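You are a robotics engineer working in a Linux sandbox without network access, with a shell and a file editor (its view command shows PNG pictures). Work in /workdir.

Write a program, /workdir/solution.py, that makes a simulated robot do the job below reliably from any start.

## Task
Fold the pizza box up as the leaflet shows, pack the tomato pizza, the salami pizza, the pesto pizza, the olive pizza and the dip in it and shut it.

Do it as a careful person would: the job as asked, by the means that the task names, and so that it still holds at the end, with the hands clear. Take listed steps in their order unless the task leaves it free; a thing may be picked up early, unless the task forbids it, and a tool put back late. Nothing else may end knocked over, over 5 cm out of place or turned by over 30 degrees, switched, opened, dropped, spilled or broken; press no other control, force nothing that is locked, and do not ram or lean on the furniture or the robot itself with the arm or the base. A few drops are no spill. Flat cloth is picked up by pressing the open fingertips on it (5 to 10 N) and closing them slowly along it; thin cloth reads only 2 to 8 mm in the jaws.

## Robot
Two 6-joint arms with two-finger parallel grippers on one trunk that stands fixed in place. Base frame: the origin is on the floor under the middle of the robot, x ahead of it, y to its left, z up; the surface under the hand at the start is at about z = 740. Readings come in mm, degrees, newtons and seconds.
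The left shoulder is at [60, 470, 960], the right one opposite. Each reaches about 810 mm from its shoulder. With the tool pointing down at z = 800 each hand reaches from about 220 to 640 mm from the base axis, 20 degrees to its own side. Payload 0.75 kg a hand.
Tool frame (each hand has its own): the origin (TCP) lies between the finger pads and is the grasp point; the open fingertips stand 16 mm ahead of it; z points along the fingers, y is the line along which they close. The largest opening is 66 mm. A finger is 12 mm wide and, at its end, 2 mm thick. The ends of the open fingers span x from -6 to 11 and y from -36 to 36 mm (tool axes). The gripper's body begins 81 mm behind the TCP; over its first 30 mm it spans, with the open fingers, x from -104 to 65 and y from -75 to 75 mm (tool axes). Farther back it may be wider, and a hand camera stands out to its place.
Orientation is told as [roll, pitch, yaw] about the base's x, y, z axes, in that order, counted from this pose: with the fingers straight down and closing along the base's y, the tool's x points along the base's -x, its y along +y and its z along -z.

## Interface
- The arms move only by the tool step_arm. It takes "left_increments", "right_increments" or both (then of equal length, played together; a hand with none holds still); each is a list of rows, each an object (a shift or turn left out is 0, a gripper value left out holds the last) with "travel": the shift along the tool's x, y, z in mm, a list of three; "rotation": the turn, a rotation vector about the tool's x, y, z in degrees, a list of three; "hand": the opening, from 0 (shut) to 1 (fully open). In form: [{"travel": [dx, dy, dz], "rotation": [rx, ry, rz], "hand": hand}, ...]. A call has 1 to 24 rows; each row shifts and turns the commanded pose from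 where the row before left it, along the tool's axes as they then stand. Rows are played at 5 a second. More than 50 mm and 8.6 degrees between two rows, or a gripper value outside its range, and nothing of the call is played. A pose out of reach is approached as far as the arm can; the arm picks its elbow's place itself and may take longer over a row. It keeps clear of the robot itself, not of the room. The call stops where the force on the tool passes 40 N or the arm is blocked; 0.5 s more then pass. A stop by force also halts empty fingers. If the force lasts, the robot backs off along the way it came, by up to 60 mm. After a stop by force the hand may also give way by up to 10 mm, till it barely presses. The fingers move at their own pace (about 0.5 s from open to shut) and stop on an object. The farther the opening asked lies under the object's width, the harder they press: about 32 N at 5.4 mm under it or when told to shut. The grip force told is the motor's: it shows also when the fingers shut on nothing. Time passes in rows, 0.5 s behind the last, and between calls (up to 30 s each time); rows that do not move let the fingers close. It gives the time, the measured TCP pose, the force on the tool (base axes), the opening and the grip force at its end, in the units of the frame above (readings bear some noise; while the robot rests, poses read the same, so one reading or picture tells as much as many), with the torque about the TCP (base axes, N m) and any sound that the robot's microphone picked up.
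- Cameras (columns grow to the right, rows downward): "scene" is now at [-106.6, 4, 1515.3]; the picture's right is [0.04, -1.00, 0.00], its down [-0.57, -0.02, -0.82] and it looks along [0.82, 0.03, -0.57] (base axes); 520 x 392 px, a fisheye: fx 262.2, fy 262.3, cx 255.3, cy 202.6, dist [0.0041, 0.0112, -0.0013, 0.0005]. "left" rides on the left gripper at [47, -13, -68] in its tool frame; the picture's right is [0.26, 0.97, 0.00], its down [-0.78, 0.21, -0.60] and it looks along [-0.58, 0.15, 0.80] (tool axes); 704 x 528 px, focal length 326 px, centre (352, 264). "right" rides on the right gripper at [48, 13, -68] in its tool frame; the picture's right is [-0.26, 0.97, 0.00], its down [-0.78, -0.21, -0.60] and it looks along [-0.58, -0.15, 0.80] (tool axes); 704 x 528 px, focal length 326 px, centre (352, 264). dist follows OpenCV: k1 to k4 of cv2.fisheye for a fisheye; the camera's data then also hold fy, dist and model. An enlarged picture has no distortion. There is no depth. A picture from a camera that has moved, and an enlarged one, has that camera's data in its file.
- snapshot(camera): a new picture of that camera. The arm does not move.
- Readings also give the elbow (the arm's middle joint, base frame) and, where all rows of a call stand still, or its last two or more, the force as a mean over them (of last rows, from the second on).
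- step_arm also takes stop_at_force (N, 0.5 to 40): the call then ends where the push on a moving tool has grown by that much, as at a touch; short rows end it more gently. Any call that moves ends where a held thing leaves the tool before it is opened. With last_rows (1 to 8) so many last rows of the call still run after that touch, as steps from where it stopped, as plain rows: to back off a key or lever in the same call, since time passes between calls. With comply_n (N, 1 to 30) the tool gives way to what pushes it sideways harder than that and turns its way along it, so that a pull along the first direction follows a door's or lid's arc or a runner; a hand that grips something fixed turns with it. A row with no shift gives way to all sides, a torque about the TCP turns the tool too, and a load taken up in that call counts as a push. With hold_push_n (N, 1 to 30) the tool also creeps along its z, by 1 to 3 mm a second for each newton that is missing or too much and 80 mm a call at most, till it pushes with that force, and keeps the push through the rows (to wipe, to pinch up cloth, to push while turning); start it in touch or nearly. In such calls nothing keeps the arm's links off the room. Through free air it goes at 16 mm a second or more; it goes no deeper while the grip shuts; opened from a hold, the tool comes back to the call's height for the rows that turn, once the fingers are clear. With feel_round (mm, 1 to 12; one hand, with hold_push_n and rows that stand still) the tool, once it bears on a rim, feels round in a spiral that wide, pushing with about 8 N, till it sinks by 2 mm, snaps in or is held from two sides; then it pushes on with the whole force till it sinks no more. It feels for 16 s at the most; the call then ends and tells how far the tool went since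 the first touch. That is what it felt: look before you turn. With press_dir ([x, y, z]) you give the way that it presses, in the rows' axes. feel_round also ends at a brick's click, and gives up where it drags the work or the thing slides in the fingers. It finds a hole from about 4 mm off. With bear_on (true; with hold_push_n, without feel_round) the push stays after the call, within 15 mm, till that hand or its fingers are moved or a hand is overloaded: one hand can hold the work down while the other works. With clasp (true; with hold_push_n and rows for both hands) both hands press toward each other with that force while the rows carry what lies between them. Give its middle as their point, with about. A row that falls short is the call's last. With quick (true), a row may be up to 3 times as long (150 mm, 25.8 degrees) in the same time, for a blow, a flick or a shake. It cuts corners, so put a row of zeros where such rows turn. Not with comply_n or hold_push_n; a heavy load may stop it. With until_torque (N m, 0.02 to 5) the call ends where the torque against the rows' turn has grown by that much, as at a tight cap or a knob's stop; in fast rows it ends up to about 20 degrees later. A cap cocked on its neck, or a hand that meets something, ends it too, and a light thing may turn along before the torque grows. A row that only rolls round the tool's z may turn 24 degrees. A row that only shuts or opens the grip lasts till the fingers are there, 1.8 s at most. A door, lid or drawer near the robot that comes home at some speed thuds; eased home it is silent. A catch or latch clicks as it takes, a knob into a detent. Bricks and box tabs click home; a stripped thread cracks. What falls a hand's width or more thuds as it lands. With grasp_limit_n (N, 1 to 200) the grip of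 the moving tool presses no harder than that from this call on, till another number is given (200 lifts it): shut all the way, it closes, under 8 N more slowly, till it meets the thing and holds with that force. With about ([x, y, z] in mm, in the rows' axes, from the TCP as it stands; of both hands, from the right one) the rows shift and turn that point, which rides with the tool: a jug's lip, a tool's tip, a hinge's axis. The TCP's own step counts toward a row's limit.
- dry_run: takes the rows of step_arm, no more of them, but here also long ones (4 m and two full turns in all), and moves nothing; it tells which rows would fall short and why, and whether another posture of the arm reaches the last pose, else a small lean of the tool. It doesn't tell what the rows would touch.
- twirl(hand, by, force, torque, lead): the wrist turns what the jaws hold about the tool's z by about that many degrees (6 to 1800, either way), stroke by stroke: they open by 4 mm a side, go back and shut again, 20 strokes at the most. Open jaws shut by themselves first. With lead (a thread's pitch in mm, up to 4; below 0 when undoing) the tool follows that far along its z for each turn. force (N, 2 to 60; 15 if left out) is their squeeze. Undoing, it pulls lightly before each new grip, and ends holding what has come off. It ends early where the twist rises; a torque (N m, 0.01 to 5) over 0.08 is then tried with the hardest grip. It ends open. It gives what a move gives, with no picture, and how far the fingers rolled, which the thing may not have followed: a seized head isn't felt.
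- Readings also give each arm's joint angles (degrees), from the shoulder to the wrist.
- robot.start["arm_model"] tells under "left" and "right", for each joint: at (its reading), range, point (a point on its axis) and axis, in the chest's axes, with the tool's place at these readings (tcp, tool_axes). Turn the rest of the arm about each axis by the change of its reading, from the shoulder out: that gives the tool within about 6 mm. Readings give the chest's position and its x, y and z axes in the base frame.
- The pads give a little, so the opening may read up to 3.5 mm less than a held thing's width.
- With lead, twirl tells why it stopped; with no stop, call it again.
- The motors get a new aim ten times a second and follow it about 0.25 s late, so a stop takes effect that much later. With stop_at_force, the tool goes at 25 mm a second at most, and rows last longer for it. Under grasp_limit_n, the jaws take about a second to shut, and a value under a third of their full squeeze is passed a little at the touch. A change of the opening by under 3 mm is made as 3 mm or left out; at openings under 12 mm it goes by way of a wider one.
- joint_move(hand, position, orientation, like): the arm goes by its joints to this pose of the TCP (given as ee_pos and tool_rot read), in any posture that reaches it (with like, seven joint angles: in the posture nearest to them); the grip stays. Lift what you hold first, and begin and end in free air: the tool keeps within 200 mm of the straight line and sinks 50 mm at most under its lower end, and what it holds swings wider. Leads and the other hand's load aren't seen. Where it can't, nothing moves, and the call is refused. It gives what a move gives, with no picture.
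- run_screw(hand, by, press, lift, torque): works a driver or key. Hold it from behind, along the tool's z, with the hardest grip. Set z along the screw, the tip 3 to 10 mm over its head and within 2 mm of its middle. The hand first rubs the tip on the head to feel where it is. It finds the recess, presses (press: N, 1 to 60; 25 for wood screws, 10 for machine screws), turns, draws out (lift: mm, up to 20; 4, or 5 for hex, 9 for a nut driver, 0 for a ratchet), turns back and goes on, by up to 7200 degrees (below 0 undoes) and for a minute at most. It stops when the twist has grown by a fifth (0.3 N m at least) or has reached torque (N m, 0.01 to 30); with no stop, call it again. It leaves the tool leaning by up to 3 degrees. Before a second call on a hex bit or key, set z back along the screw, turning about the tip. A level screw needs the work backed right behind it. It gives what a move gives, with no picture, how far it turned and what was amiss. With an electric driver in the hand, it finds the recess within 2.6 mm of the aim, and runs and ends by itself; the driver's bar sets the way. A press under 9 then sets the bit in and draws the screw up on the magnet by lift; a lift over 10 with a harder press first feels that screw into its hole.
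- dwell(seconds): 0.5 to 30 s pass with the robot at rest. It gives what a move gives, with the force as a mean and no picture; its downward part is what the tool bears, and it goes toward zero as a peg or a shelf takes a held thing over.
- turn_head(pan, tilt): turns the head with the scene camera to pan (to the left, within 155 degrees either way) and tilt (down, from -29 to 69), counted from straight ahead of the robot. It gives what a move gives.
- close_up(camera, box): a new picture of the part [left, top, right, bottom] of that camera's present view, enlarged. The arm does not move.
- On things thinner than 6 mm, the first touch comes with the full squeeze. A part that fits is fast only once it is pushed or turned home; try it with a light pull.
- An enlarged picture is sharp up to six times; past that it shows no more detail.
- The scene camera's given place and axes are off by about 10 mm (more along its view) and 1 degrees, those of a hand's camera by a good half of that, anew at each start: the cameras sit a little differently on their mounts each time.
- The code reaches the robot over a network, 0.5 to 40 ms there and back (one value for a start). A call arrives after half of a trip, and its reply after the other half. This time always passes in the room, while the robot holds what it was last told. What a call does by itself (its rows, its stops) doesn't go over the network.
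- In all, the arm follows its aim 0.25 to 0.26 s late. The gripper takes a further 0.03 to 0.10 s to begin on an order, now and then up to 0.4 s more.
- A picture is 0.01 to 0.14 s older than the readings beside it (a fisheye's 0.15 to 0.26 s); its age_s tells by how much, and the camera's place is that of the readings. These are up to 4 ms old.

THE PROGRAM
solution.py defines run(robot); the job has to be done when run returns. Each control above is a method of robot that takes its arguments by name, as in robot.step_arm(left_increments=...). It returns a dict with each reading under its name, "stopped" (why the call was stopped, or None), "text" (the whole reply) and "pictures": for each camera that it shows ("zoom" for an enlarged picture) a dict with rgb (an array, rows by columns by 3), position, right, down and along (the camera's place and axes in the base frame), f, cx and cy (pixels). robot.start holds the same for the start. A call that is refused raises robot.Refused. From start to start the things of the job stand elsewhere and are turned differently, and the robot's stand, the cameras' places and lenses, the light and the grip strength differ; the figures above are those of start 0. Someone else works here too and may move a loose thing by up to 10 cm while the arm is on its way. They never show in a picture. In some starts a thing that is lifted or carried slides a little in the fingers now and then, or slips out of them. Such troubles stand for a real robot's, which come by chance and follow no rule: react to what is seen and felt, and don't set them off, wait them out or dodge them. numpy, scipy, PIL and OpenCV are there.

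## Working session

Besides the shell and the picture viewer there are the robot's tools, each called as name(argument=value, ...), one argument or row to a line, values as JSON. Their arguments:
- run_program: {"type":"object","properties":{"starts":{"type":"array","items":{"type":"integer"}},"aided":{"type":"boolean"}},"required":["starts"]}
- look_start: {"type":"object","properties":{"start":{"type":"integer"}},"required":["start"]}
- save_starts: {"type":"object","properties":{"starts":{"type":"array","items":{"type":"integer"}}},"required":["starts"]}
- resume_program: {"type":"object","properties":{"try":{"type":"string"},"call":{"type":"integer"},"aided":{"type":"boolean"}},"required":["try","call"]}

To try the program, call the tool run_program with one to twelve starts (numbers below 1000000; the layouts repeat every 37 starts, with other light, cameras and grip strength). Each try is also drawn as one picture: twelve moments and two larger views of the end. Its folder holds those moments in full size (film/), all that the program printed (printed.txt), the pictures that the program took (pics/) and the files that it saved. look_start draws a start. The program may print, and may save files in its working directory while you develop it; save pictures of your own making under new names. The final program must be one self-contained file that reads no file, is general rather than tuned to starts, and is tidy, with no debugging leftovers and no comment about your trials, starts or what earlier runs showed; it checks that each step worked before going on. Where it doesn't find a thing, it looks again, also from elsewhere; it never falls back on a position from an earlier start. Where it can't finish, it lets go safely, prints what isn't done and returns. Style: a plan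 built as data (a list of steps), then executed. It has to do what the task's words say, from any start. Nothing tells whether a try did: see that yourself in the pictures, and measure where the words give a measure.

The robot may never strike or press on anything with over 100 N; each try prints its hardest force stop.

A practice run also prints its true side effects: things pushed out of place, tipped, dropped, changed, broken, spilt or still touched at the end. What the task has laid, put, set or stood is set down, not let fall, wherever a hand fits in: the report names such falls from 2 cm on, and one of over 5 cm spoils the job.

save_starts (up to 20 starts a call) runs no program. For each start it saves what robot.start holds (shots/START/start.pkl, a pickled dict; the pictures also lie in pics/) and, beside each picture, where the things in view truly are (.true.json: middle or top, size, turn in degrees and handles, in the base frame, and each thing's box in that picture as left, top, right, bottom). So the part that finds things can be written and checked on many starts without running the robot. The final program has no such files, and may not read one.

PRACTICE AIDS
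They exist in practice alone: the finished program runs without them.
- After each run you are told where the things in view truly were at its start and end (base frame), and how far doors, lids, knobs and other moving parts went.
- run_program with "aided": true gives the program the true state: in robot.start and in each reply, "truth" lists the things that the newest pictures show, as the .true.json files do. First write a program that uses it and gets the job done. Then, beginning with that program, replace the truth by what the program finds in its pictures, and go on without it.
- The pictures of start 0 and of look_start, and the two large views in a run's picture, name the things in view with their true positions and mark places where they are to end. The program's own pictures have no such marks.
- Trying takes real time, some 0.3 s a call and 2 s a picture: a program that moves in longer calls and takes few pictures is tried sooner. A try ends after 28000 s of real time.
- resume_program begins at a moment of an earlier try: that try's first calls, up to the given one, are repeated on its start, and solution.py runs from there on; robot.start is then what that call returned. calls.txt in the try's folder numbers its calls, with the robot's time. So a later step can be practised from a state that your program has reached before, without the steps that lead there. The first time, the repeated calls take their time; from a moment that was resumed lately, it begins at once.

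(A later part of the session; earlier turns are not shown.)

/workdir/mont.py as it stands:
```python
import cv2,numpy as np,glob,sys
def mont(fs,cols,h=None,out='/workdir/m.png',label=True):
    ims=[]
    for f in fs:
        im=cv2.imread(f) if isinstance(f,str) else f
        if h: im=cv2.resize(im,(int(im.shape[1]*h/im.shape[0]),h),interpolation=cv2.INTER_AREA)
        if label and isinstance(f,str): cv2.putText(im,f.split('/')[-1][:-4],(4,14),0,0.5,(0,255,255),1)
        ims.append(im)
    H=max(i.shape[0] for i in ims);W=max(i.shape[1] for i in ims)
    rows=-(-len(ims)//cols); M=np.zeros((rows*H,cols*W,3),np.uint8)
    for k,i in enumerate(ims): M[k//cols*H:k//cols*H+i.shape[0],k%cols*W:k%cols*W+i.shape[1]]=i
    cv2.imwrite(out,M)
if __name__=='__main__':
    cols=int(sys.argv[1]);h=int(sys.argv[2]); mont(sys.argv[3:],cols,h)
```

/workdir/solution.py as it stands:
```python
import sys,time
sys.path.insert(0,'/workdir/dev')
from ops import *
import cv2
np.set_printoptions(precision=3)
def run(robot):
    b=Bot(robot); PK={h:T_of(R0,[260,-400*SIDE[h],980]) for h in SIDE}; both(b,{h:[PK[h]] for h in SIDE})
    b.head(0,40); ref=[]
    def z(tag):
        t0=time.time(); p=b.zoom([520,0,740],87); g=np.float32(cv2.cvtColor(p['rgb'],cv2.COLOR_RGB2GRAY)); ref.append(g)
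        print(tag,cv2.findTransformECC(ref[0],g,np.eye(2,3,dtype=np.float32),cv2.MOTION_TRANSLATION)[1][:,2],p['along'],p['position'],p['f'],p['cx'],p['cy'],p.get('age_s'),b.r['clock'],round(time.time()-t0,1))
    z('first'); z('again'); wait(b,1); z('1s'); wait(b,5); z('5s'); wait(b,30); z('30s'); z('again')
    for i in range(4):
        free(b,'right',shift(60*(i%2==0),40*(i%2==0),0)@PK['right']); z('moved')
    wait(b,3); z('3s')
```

```bash
cd /workdir; for r in 049 051 052 053 066 067 068; do echo "== $r"; sed -n '4,$p' runs/${r}_*/solution.py | head -24; done; sed -n '/raise\|back/,$p' runs/052_*/printed.txt | cut -c1-170 | tail -22; cut -c1-170 runs/053_*/printed.txt | head -20
```

```text
== 049
def run(robot):
    b=Bot.load(robot,(38,166)); h='right'
    f=Fold(b,h,crease(boxT(b),180,-86.5,-70),50,1); a=42
    path=pressing(a,50,78,145); f.place(a,0,min(path[0][1]+8,66)); f.run(a,[(p,min(w,66)) for p,w in path],f.force(0,10)); f.log('top')
    for th in (150,155,160,165,170):
        w=opening(a,50,th,49); f.run(a,[(49,w)],f.force(0,10)); wait(b,2); f.log(f'{th} {w:.1f}')
    f.release(a,49,w); look(b); print(b.angles())
== 051
def run(robot):
    b=Bot.load(robot,(50,194)); h='right'; ang=lambda k:b.truth[k]['now']
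    f=Fold(b,h,crease(boxT(b),0,86.5,-40),50,-1); a=35
    travel(b,h,f.byA(a,0,60,110)); f.stroke(a,pressing(a,50,84,164),6); ready(b,h,boxT(b))
    B=look(b); print(b.angles())
    pin(b,'left',B,(0,60),lean('left',25))
    ear(b,'right',B,1,-1,ang('right side'),ang('right front ear'),top=152)
    ear(b,'right',look(b),-1,-1,95,-40,top=152)
    unpin(b,'left'); ready(b,'left',B); ready(b,h,B); B=look(b); print(b.angles())
    pin(b,'right',B,(0,-30),lean('right',20))
    ear(b,'left',B,1,1,ang('right side'),ang('right back ear'),top=152)
    ear(b,'left',look(b),-1,1,92,-40,top=152)
    unpin(b,'right'); ready(b,'left',B); ready(b,h,B); look(b); print(b.angles())
    fold(b,'right',(-90,0,-141.8),54.6,-1,'inner wall',knee=6.6,goal=14)
    ready(b,h,B); B=look(b)
    pin(b,'left',B,(0,50),lean('left',22))
    raise_front(b,h,B,17); B=look(b)
    f=roll_front(b,h,B,48,22)
    b.play({h:[(f.byB(0,9.6,1.5,22),0,f.force(0,5))]*3},grasp_limit_n=20); st(b,'down',h)
    look(b)
    b.play({h:[(f.byB(0,9.6,1.5,24),30,Z)]*3},grasp_limit_n=200); st(b,'open',h)
== 052
def run(robot):
    b=Bot.load(robot,(51,206)); h='right'; ang=lambda k:b.truth[k]['now']
    f=Fold(b,h,crease(boxT(b),0,86.5,-40),50,-1); a=36
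    travel(b,h,f.byA(a,0,60,110)); f.stroke(a,pressing(a,50,84,172),6); ready(b,h,boxT(b))
    drag(b,look(b),T_of(Rz(0),[346,0,740])); ready(b,h,boxT(b))
    B=look(b); print(b.angles())
    pin(b,'left',B,(0,60),lean('left',25))
    ear(b,'right',B,1,-1,ang('right side'),ang('right front ear'),top=152)
    ear(b,'right',look(b),-1,-1,95,-40,top=152)
    unpin(b,'left'); ready(b,'left',B); ready(b,h,B); B=look(b); print(b.angles())
    pin(b,'right',B,(0,-30),lean('right',20))
    ear(b,'left',B,1,1,ang('right side'),ang('right back ear'),top=152)
    ear(b,'left',look(b),-1,1,92,-40,top=152)
    unpin(b,'right'); ready(b,'left',B); ready(b,h,B); look(b); print(b.angles())
    drag(b,look(b),T_of(Rz(0),[330,-45,740]),{'right':(0,-120),'left':(0,190)}); ready(b,'left',B); ready(b,h,B)
    fold(b,'right',(-90,0,-141.8),54.6,-1,'inner wall',knee=6.6,goal=14)
    ready(b,h,B); B=look(b)
    pin(b,'left',B,(0,50),lean('left',22))
    raise_front(b,h,B,17); B=look(b)
    f=roll_front(b,h,B,48,22)
    b.play({h:[(f.byB(0,9.6,1.5,22),0,f.force(0,5))]*3},grasp_limit_n=20); st(b,'down',h)
    look(b)
    b.play({h:[(f.byB(0,9.6,1.5,24),30,Z)]*3},grasp_limit_n=200); st(b,'open',h)
== 053
def run(robot):
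    b=Bot.load(robot,(52,371)); h='right'; B=boxT(b); f=Fold(b,h,crease(B,-90,0,-91.7),0,-1)
    b.play({h:[(f.byB(0,9.6,1.5,22),0,f.force(0,0))]*2},grasp_limit_n=8); st(b,'light',h)
    for z in (18,14,10):
        b.play({h:[(f.byB(0,9.6,1.5,z),0,f.force(0,8))]*2},grasp_limit_n=8); st(b,f'z{z}',h)
    b.play({h:[(f.byB(0,16,1.5,20),16,Z)]*2},grasp_limit_n=200); st(b,'open',h)
    b.play({h:[(f.byB(0,16,1.5,z),16,Z) for z in (28,34,38,38)]},grasp_limit_n=200); st(b,'up',h)
    b.play({h:[(f.byB(0,10,1.5,38),7,Z)]*3},grasp_limit_n=200); st(b,'close',h)
    for z in (35,32,29,26,22):
        b.play({h:[(f.byB(0,10,1.5,z),7,f.force(0,12))]*2},grasp_limit_n=200); st(b,f'z{z}',h)
    look(b,h)
    b.play({h:[(f.byB(0,24,8,24),24,Z)]*3},grasp_limit_n=200); st(b,'open',h)
== 066
def go(robot):
    b=Bot.load(robot,(56,416)); B=look(b); print(b.angles(),[k for k in b.truth])
    ready(b,'left',B); ready(b,'right',B); drag(b,B,T_of(Rz(6),[350,-60,740]),{'right':(0,-40),'left':(0,210)}); B=look(b); ready(b,'right',B)
    f=Fold(b,'left',crease(look(b),90,0,314.8),41.5,1,key='lid flap'); f.pry(13); look(b); print(b.angles())
    if now(b,'lid flap')<18: Fold(b,'left',crease(look(b),90,0,314.8),41.5,1,key='lid flap').again(now(b,'lid flap'))
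    B=look(b); print(b.angles())
    pin(b,'right',B,(0,-10),lean('right',22),20)
    lift_lid(b,B,now(b,'lid flap'))
    for su in (1,-1):
        wing1(b,su); wing2(b,su)
    look(b); print(b.angles())
def run(robot):
    try: go(robot)
    except Stop: pass
== 067
def go(robot):
    b=Bot.load(robot,(56,416)); B=look(b); print(b.angles(),[k for k in b.truth])
    ready(b,'left',B); ready(b,'right',B); drag(b,B,T_of(Rz(6),[350,-60,740]),{'right':(0,-40),'left':(0,210)}); B=look(b); ready(b,'right',B)
    f=Fold(b,'left',crease(look(b),90,0,314.8),41.5,1,key='lid flap'); f.pry(13); look(b); print(b.angles())
    if now(b,'lid flap')<18: Fold(b,'left',crease(look(b),90,0,314.8),41.5,1,key='lid flap').again(now(b,'lid flap'))
    B=look(b); print(b.angles())
    pin(b,'right',B,(0,-10),lean('right',22),20)
    lift_lid(b,B,now(b,'lid flap'))
    for su in (1,-1):
        wing1(b,su); wing2(b,su)
    look(b); print(b.angles())
def run(robot):
    try: go(robot)
    except Stop: pass
== 068
def go(robot):
    b=Bot.load(robot,(56,416)); B=look(b); print(b.angles(),[k for k in b.truth])
    ready(b,'left',B); ready(b,'right',B); drag(b,B,T_of(Rz(6),[350,-60,740]),{'right':(0,-40),'left':(0,210)}); B=look(b); ready(b,'right',B)
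    f=Fold(b,'left',crease(look(b),90,0,314.8),41.5,1,key='lid flap'); f.pry(13); look(b); print(b.angles())
    if now(b,'lid flap')<18: Fold(b,'left',crease(look(b),90,0,314.8),41.5,1,key='lid flap').again(now(b,'lid flap'))
    B=look(b); print(b.angles())
    pin(b,'right',B,(0,-10),lean('right',22),20)
    lift_lid(b,B,now(b,'lid flap'))
    for su in (1,-1):
        wing1(b,su); wing2(b,su)
    look(b); print(b.angles())
def run(robot):
    try: go(robot)
    except Stop: pass
353 back r:e[-1.1  0.8 -0.1] F[1.3 0.  1.2] w66.0 g0.0 fw=48 ls=90 lfe=90 wt=4 iw=18 rfe=89 rs=87 rbe=90 box[331.0, -24.0, 741.0]0 t0
356 roll[70  5 22 36 72  0] r:e[ 0.1 -1.4 -0.7] F[-3.2 -2.6  1.2] w65.9 g0.1 fw=69 ls=90 lfe=90 wt=5 iw=18 rfe=89 rs=87 rbe=90 box[331.0, -24.0, 741.0]0 t0
357 roll[90  5 22 36 25  0] r:e[ 0.9 -1.5 -0.7] F[-1.3 -2.3  0.7] w59.1 g0.0 fw=90 ls=90 lfe=90 wt=6 iw=20 rfe=90 rs=87 rbe=90 box[331.0, -24.0, 741.0]0 t0
358 roll[90 18 32 36 12  0] r:e[ 1.  -1.4 -0.2] F[-3.8 -3.9  3.4] w59.1 g0.0 fw=90 ls=90 lfe=90 wt=15 iw=33 rfe=90 rs=87 rbe=90 box[331.0, -24.0, 741.0]0 t0
359 roll[91 38 48 36  8  0] r:e[2.7 0.2 3.1] F[-1.  -1.8  4.8] w53.7 g0.7 fw=90 ls=90 lfe=90 wt=41 iw=41 rfe=90 rs=87 rbe=90 box[331.0, -24.0, 741.0]0 t0
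360 roll[85 15 22 36 16  0] r:e[-0.1 -1.3 -1.4] F[ 2.4  1.3 -2.4] w46.3 g0.0 fw=80 ls=90 lfe=90 wt=23 iw=24 rfe=89 rs=87 rbe=90 box[331.0, -24.0, 741.0]0 t0
361 roll[85 15 22 10 18  0] r:e[1.5 1.5 4.7] F[ 0.5 -0.8  5.6] w27.7 g1.5 fw=74 ls=90 lfe=90 wt=32 iw=31 rfe=89 rs=87 rbe=90 box[331.0, -24.0, 741.0]0 t0
362 roll[90 38 38 10 14  6] r:e[1.1 0.2 3.4] F[ 0.4 -0.4  4. ] w38.6 g2.2 fw=81 ls=90 lfe=90 wt=42 iw=39 rfe=89 rs=87 rbe=90 box[331.0, -24.0, 741.0]0 t0
363 roll[90 65 38 10 14 12] r:e[ 1.5 -5.9 -2.6] F[-1.9 -4.6 19.7] w36.7 g3.3 fw=73 ls=90 lfe=91 wt=75 iw=40 rfe=90 rs=90 rbe=90 box[331.0, -24.0, 741.0]0 t0
364 roll[90 92 38 10 14 14] r:e[ 1.4 -4.7  4.9] F[-4.1  2.8 22.3] w32.6 g5.6 fw=73 ls=90 lfe=90 wt=74 iw=42 rfe=90 rs=90 rbe=90 box[331.0, -24.0, 741.0]0 t0
365 roll[90 95 38 10 14 18] r:e[ 1.3 -5.3  5.5] F[-3.8  7.7 27.4] w33.5 g8.8 fw=73 ls=90 lfe=89 wt=74 iw=42 rfe=89 rs=90 rbe=90 box[331.0, -24.0, 741.0]0 t0
366 roll[90 92 50 18  8  8] r:e[ 1.5 -3.8 11.2] F[-10.   -3.8  22.9] w26.8 g0.2 fw=78 ls=92 lfe=95 wt=70 iw=50 rfe=95 rs=92 rbe=90 box[331.0, -24.0, 741.0]0 t0
367 roll[90 92 58 24  3  6] r:e[ 1.7 -2.8 14.9] F[-14.8 -11.2  27.5] w24.8 g7.0 fw=83 ls=92 lfe=96 wt=61 iw=66 rfe=96 rs=92 rbe=90 box[331.0, -24.0, 741.0]0 t0
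368 roll[90 88 76 29  2  5] r:e[ 3.7 -3.3  2. ] F[0.3 5.6 7. ] w18.6 g2.7 fw=89 ls=92 lfe=90 wt=77 iw=92 rfe=90 rs=92 rbe=90 box[331.0, -24.0, 741.0]0 t0
369 roll[90.  90.  92.  32.   1.5  5. ] r:e[3.6 2.3 6.4] F[-0.5  8.7 10.3] w13.8 g14.0 fw=89 ls=92 lfe=90 wt=75 iw=95 rfe=90 rs=91 rbe=90 box[331.0, -24.0, 741.0]0 t0
370 down r:e[ 4.  -0.2  4. ] F[2.  4.3 5.6] w8.5 g16.6 fw=90 ls=92 lfe=90 wt=70 iw=110 rfe=90 rs=91 rbe=90 box[331.0, -24.0, 741.0]0 t0
372 open r:e[4.4 1.7 4.6] F[-2.3  1.6 -1.1] w30.9 g1.1 fw=87 ls=92 lfe=90 wt=64 iw=89 rfe=90 rs=91 rbe=90 box[331.0, -24.0, 741.0]0 t0
372 light r:e[3.8 0.1 4. ] F[-4.1 -2.  -7.1] w8.7 g10.1 fw=90 ls=92 wt=70 iw=110 rfe=90 rs=91 rbe=90 box[331.0, -24.0, 742.0]0 t0
373 z18 r:e[ 3.9 -0.5  3.3] F[ 0.7  2.6 14.1] w9.2 g8.6 fw=90 ls=92 wt=74 iw=106 rfe=90 rs=91 rbe=90 box[331.0, -24.0, 741.0]0 t0
374 z14 r:e[ 4.1 -0.5  3.4] F[ 0.   2.5 14.8] w9.4 g9.8 fw=90 ls=92 wt=74 iw=106 rfe=90 rs=91 rbe=90 box[331.0, -24.0, 741.0]0 t0
375 z10 r:e[ 4.3 -0.2  3.1] F[ 1.3  3.9 14.4] w9.2 g8.6 fw=90 ls=92 wt=75 iw=106 rfe=90 rs=91 rbe=90 box[331.0, -24.0, 741.0]0 t0
376 open r:e[ 3.3 -1.2  0.7] F[-1.2 -0.1 -1.8] w16.1 g0.1 fw=90 ls=92 wt=73 iw=106 rfe=90 rs=91 rbe=90 box[331.0, -24.0, 741.0]0 t0
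377 up r:e[ 3.9 -1.2  1.4] F[-0.9 -0.6 -2.1] w16.1 g0.1 fw=90 ls=92 wt=73 iw=106 rfe=90 rs=91 rbe=90 box[331.0, -24.0, 741.0]0 t0
378 close r:e[ 4.4 -0.2  1.6] F[3.2 6.1 0.8] w8.8 g12.0 fw=90 ls=92 wt=72 iw=108 rfe=90 rs=90 rbe=90 box[332.0, -24.0, 741.0]0 t0
379 z35 r:e[ 4.6 -0.1  4.2] F[ 0.5  3.7 18.9] w8.8 g12.8 fw=90 ls=92 wt=75 iw=105 rfe=90 rs=90 rbe=90 box[332.0, -24.0, 741.0]0 t0
380 z32 r:e[ 4.7 -0.3  5.4] F[-0.7  3.4 20.4] w9.0 g12.6 fw=90 ls=92 wt=76 iw=104 rfe=90 rs=90 rbe=90 box[332.0, -24.0, 741.0]0 t0
381 z29 r:e[ 4.8 -0.2  5.8] F[-0.1  3.  20.7] w9.1 g13.5 fw=90 ls=92 wt=76 iw=104 rfe=90 rs=90 rbe=90 box[332.0, -24.0, 741.0]0 t0
382 z26 r:e[ 5.  -0.3  5.7] F[-0.9  2.4 21.1] w9.2 g14.0 fw=90 ls=92 wt=77 iw=104 rfe=90 rs=90 rbe=90 box[332.0, -24.0, 741.0]0 t0
383 z22 r:e[ 5.1 -0.4  6.3] F[ 0.2  1.5 21.5] w9.2 g13.1 fw=90 ls=92 wt=77 iw=103 rfe=90 rs=90 rbe=90 box[332.0, -24.0, 741.0]0 t0
385 open r:e[ 5.  -2.   2.4] F[ 0.   1.  -1.6] w24.1 g0.0 fw=90 ls=92 wt=76 iw=103 rs=90 rbe=90 box[332.0, -24.0, 741.0]0 t0
```

```bash
cd /workdir; cat lay.py | head -30; python3 lay.py; python3 mont.py 4 300 $(for s in 1 4 5 9 12 13 14 17; do ls shots/$s/pics/*scene*.png | head -1; done)
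```

```text
import json,numpy as np
np.set_printoptions(precision=0,suppress=True,linewidth=200)
for s in range(20):
    T={}
    for c in ('scene','left','right'):
        for t in json.load(open(f'shots/{s}/pics/000_{c}.true.json'))['things']: T[t['name']]=t
    b=T['pizza box']; f=np.array([T[n]['centre'][:2] for n in ('tomato pizza','salami pizza','pesto pizza','olive pizza','dip') if n in T])
    p=np.polyfit(f[:,1],f[:,0],1)
    print(s,'box',np.array(b['centre'][:2]),b['yaw'],'edge@-200,0,200',np.polyval(p,[-200,0,200])-45,'food',f.ravel(),[int(T[n]['yaw']) for n in T if n.endswith('pizza')])
0 box [ 361. -110.] -4.0 edge@-200,0,200 [542. 556. 571.] food [ 613.  162.  606.   64.  599.  -34.  592. -131.  586. -222.] [-91, -96, -92, -97]
1 box [ 339. -141.] 2.0 edge@-200,0,200 [553. 547. 542.] food [ 591.   44.  594.  -53.  596. -151.  599. -249.  601. -340.] [-86, -91, -87, -92]
2 box [271.   4.] 1.0 edge@-200,0,200 [482. 482. 483.] food [ 528.  186.  528.   88.  527.  -10.  527. -108.  527. -199.] [-87, -92, -88, -93]
3 box [300.  58.] -5.0 edge@-200,0,200 [476. 493. 511.] food [ 552.  160.  544.   63.  535.  -35.  527. -132.  519. -223.] [-92, -97, -93, -98]
4 box [ 317. -108.] 17.0 edge@-200,0,200 [478. 483. 487.] food [ 533.  209.  530.  111.  528.   13.  526.  -85.  524. -176.] [-88, -93, -89, -94]
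5 box [ 291. -103.] -3.0 edge@-200,0,200 [509. 514. 519.] food [ 563.  164.  560.   66.  558.  -32.  556. -130.  553. -221.] [-88, -93, -89, -94]
6 box [316. -44.] 19.0 edge@-200,0,200 [485. 503. 521.] food [ 569.  228.  560.  130.  551.   32.  542.  -65.  534. -156.] [-92, -97, -93, -98]
7 box [ 297. -101.] 14.0 edge@-200,0,200 [504. 493. 483.] food [ 524.  266.  530.  168.  535.   70.  540.  -27.  544. -118.] [-84, -89, -85, -90]
8 box [348. -74.] -21.0 edge@-200,0,200 [516. 543. 569.] food [ 605.  129.  592.   32.  579.  -65.  566. -162.  554. -252.] [-95, -100, -96, -101]
9 box [ 320. -123.] 12.0 edge@-200,0,200 [523. 522. 521.] food [ 567.   25.  567.  -73.  568. -171.  568. -269.  569. -360.] [-87, -92, -88, -93]
10 box [301. -15.] 29.0 edge@-200,0,200 [517. 500. 483.] food [ 522.  266.  531.  169.  539.   71.  547.  -27.  555. -117.] [-82, -87, -83, -88]
11 box [289.  62.] -27.0 edge@-200,0,200 [515. 507. 499.] food [ 563. -284.  559. -186.  555.  -88.  552.   10.  548.  101.] [95, 90, 94, 89]
12 box [314. -48.] 16.0 edge@-200,0,200 [512. 529. 545.] food [ 555. -228.  563. -131.  571.  -33.  579.   65.  586.  155.] [88, 83, 87, 82]
13 box [ 386. -163.] -9.0 edge@-200,0,200 [542. 542. 543.] food [ 588.  207.  587.  109.  587.   11.  587.  -87.  587. -178.] [-87, -92, -88, -93]
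14 box [337.  64.] 6.0 edge@-200,0,200 [547. 560. 573.] food [ 620.  228.  614.  131.  607.   33.  601.  -65.  595. -156.] [-91, -96, -92, -97]
15 box [290.   2.] 19.0 edge@-200,0,200 [519. 494. 470.] food [ 511.  230.  523.  132.  535.   35.  547.  -62.  558. -152.] [-80, -85, -81, -86]
16 box [290. -12.] 28.0 edge@-200,0,200 [475. 486. 497.] food [ 542.  204.  537.  106.  532.    8.  526.  -90.  521. -181.] [-90, -95, -91, -96]
17 box [311. -78.] -11.0 edge@-200,0,200 [499. 496. 494.] food [ 540.   71.  542.  -27.  543. -125.  544. -223.  545. -314.] [-86, -91, -87, -92]
18 box [ 325. -169.] 18.0 edge@-200,0,200 [491. 476. 462.] food [ 518.   46.  525.  -52.  532. -150.  539. -247.  546. -338.] [-83, -88, -84, -89]
19 box [ 331. -119.] 13.0 edge@-200,0,200 [508. 498. 488.] food [ 536.  141.  541.   43.  546.  -55.  550. -153.  555. -244.] [-84, -89, -85, -90]
```

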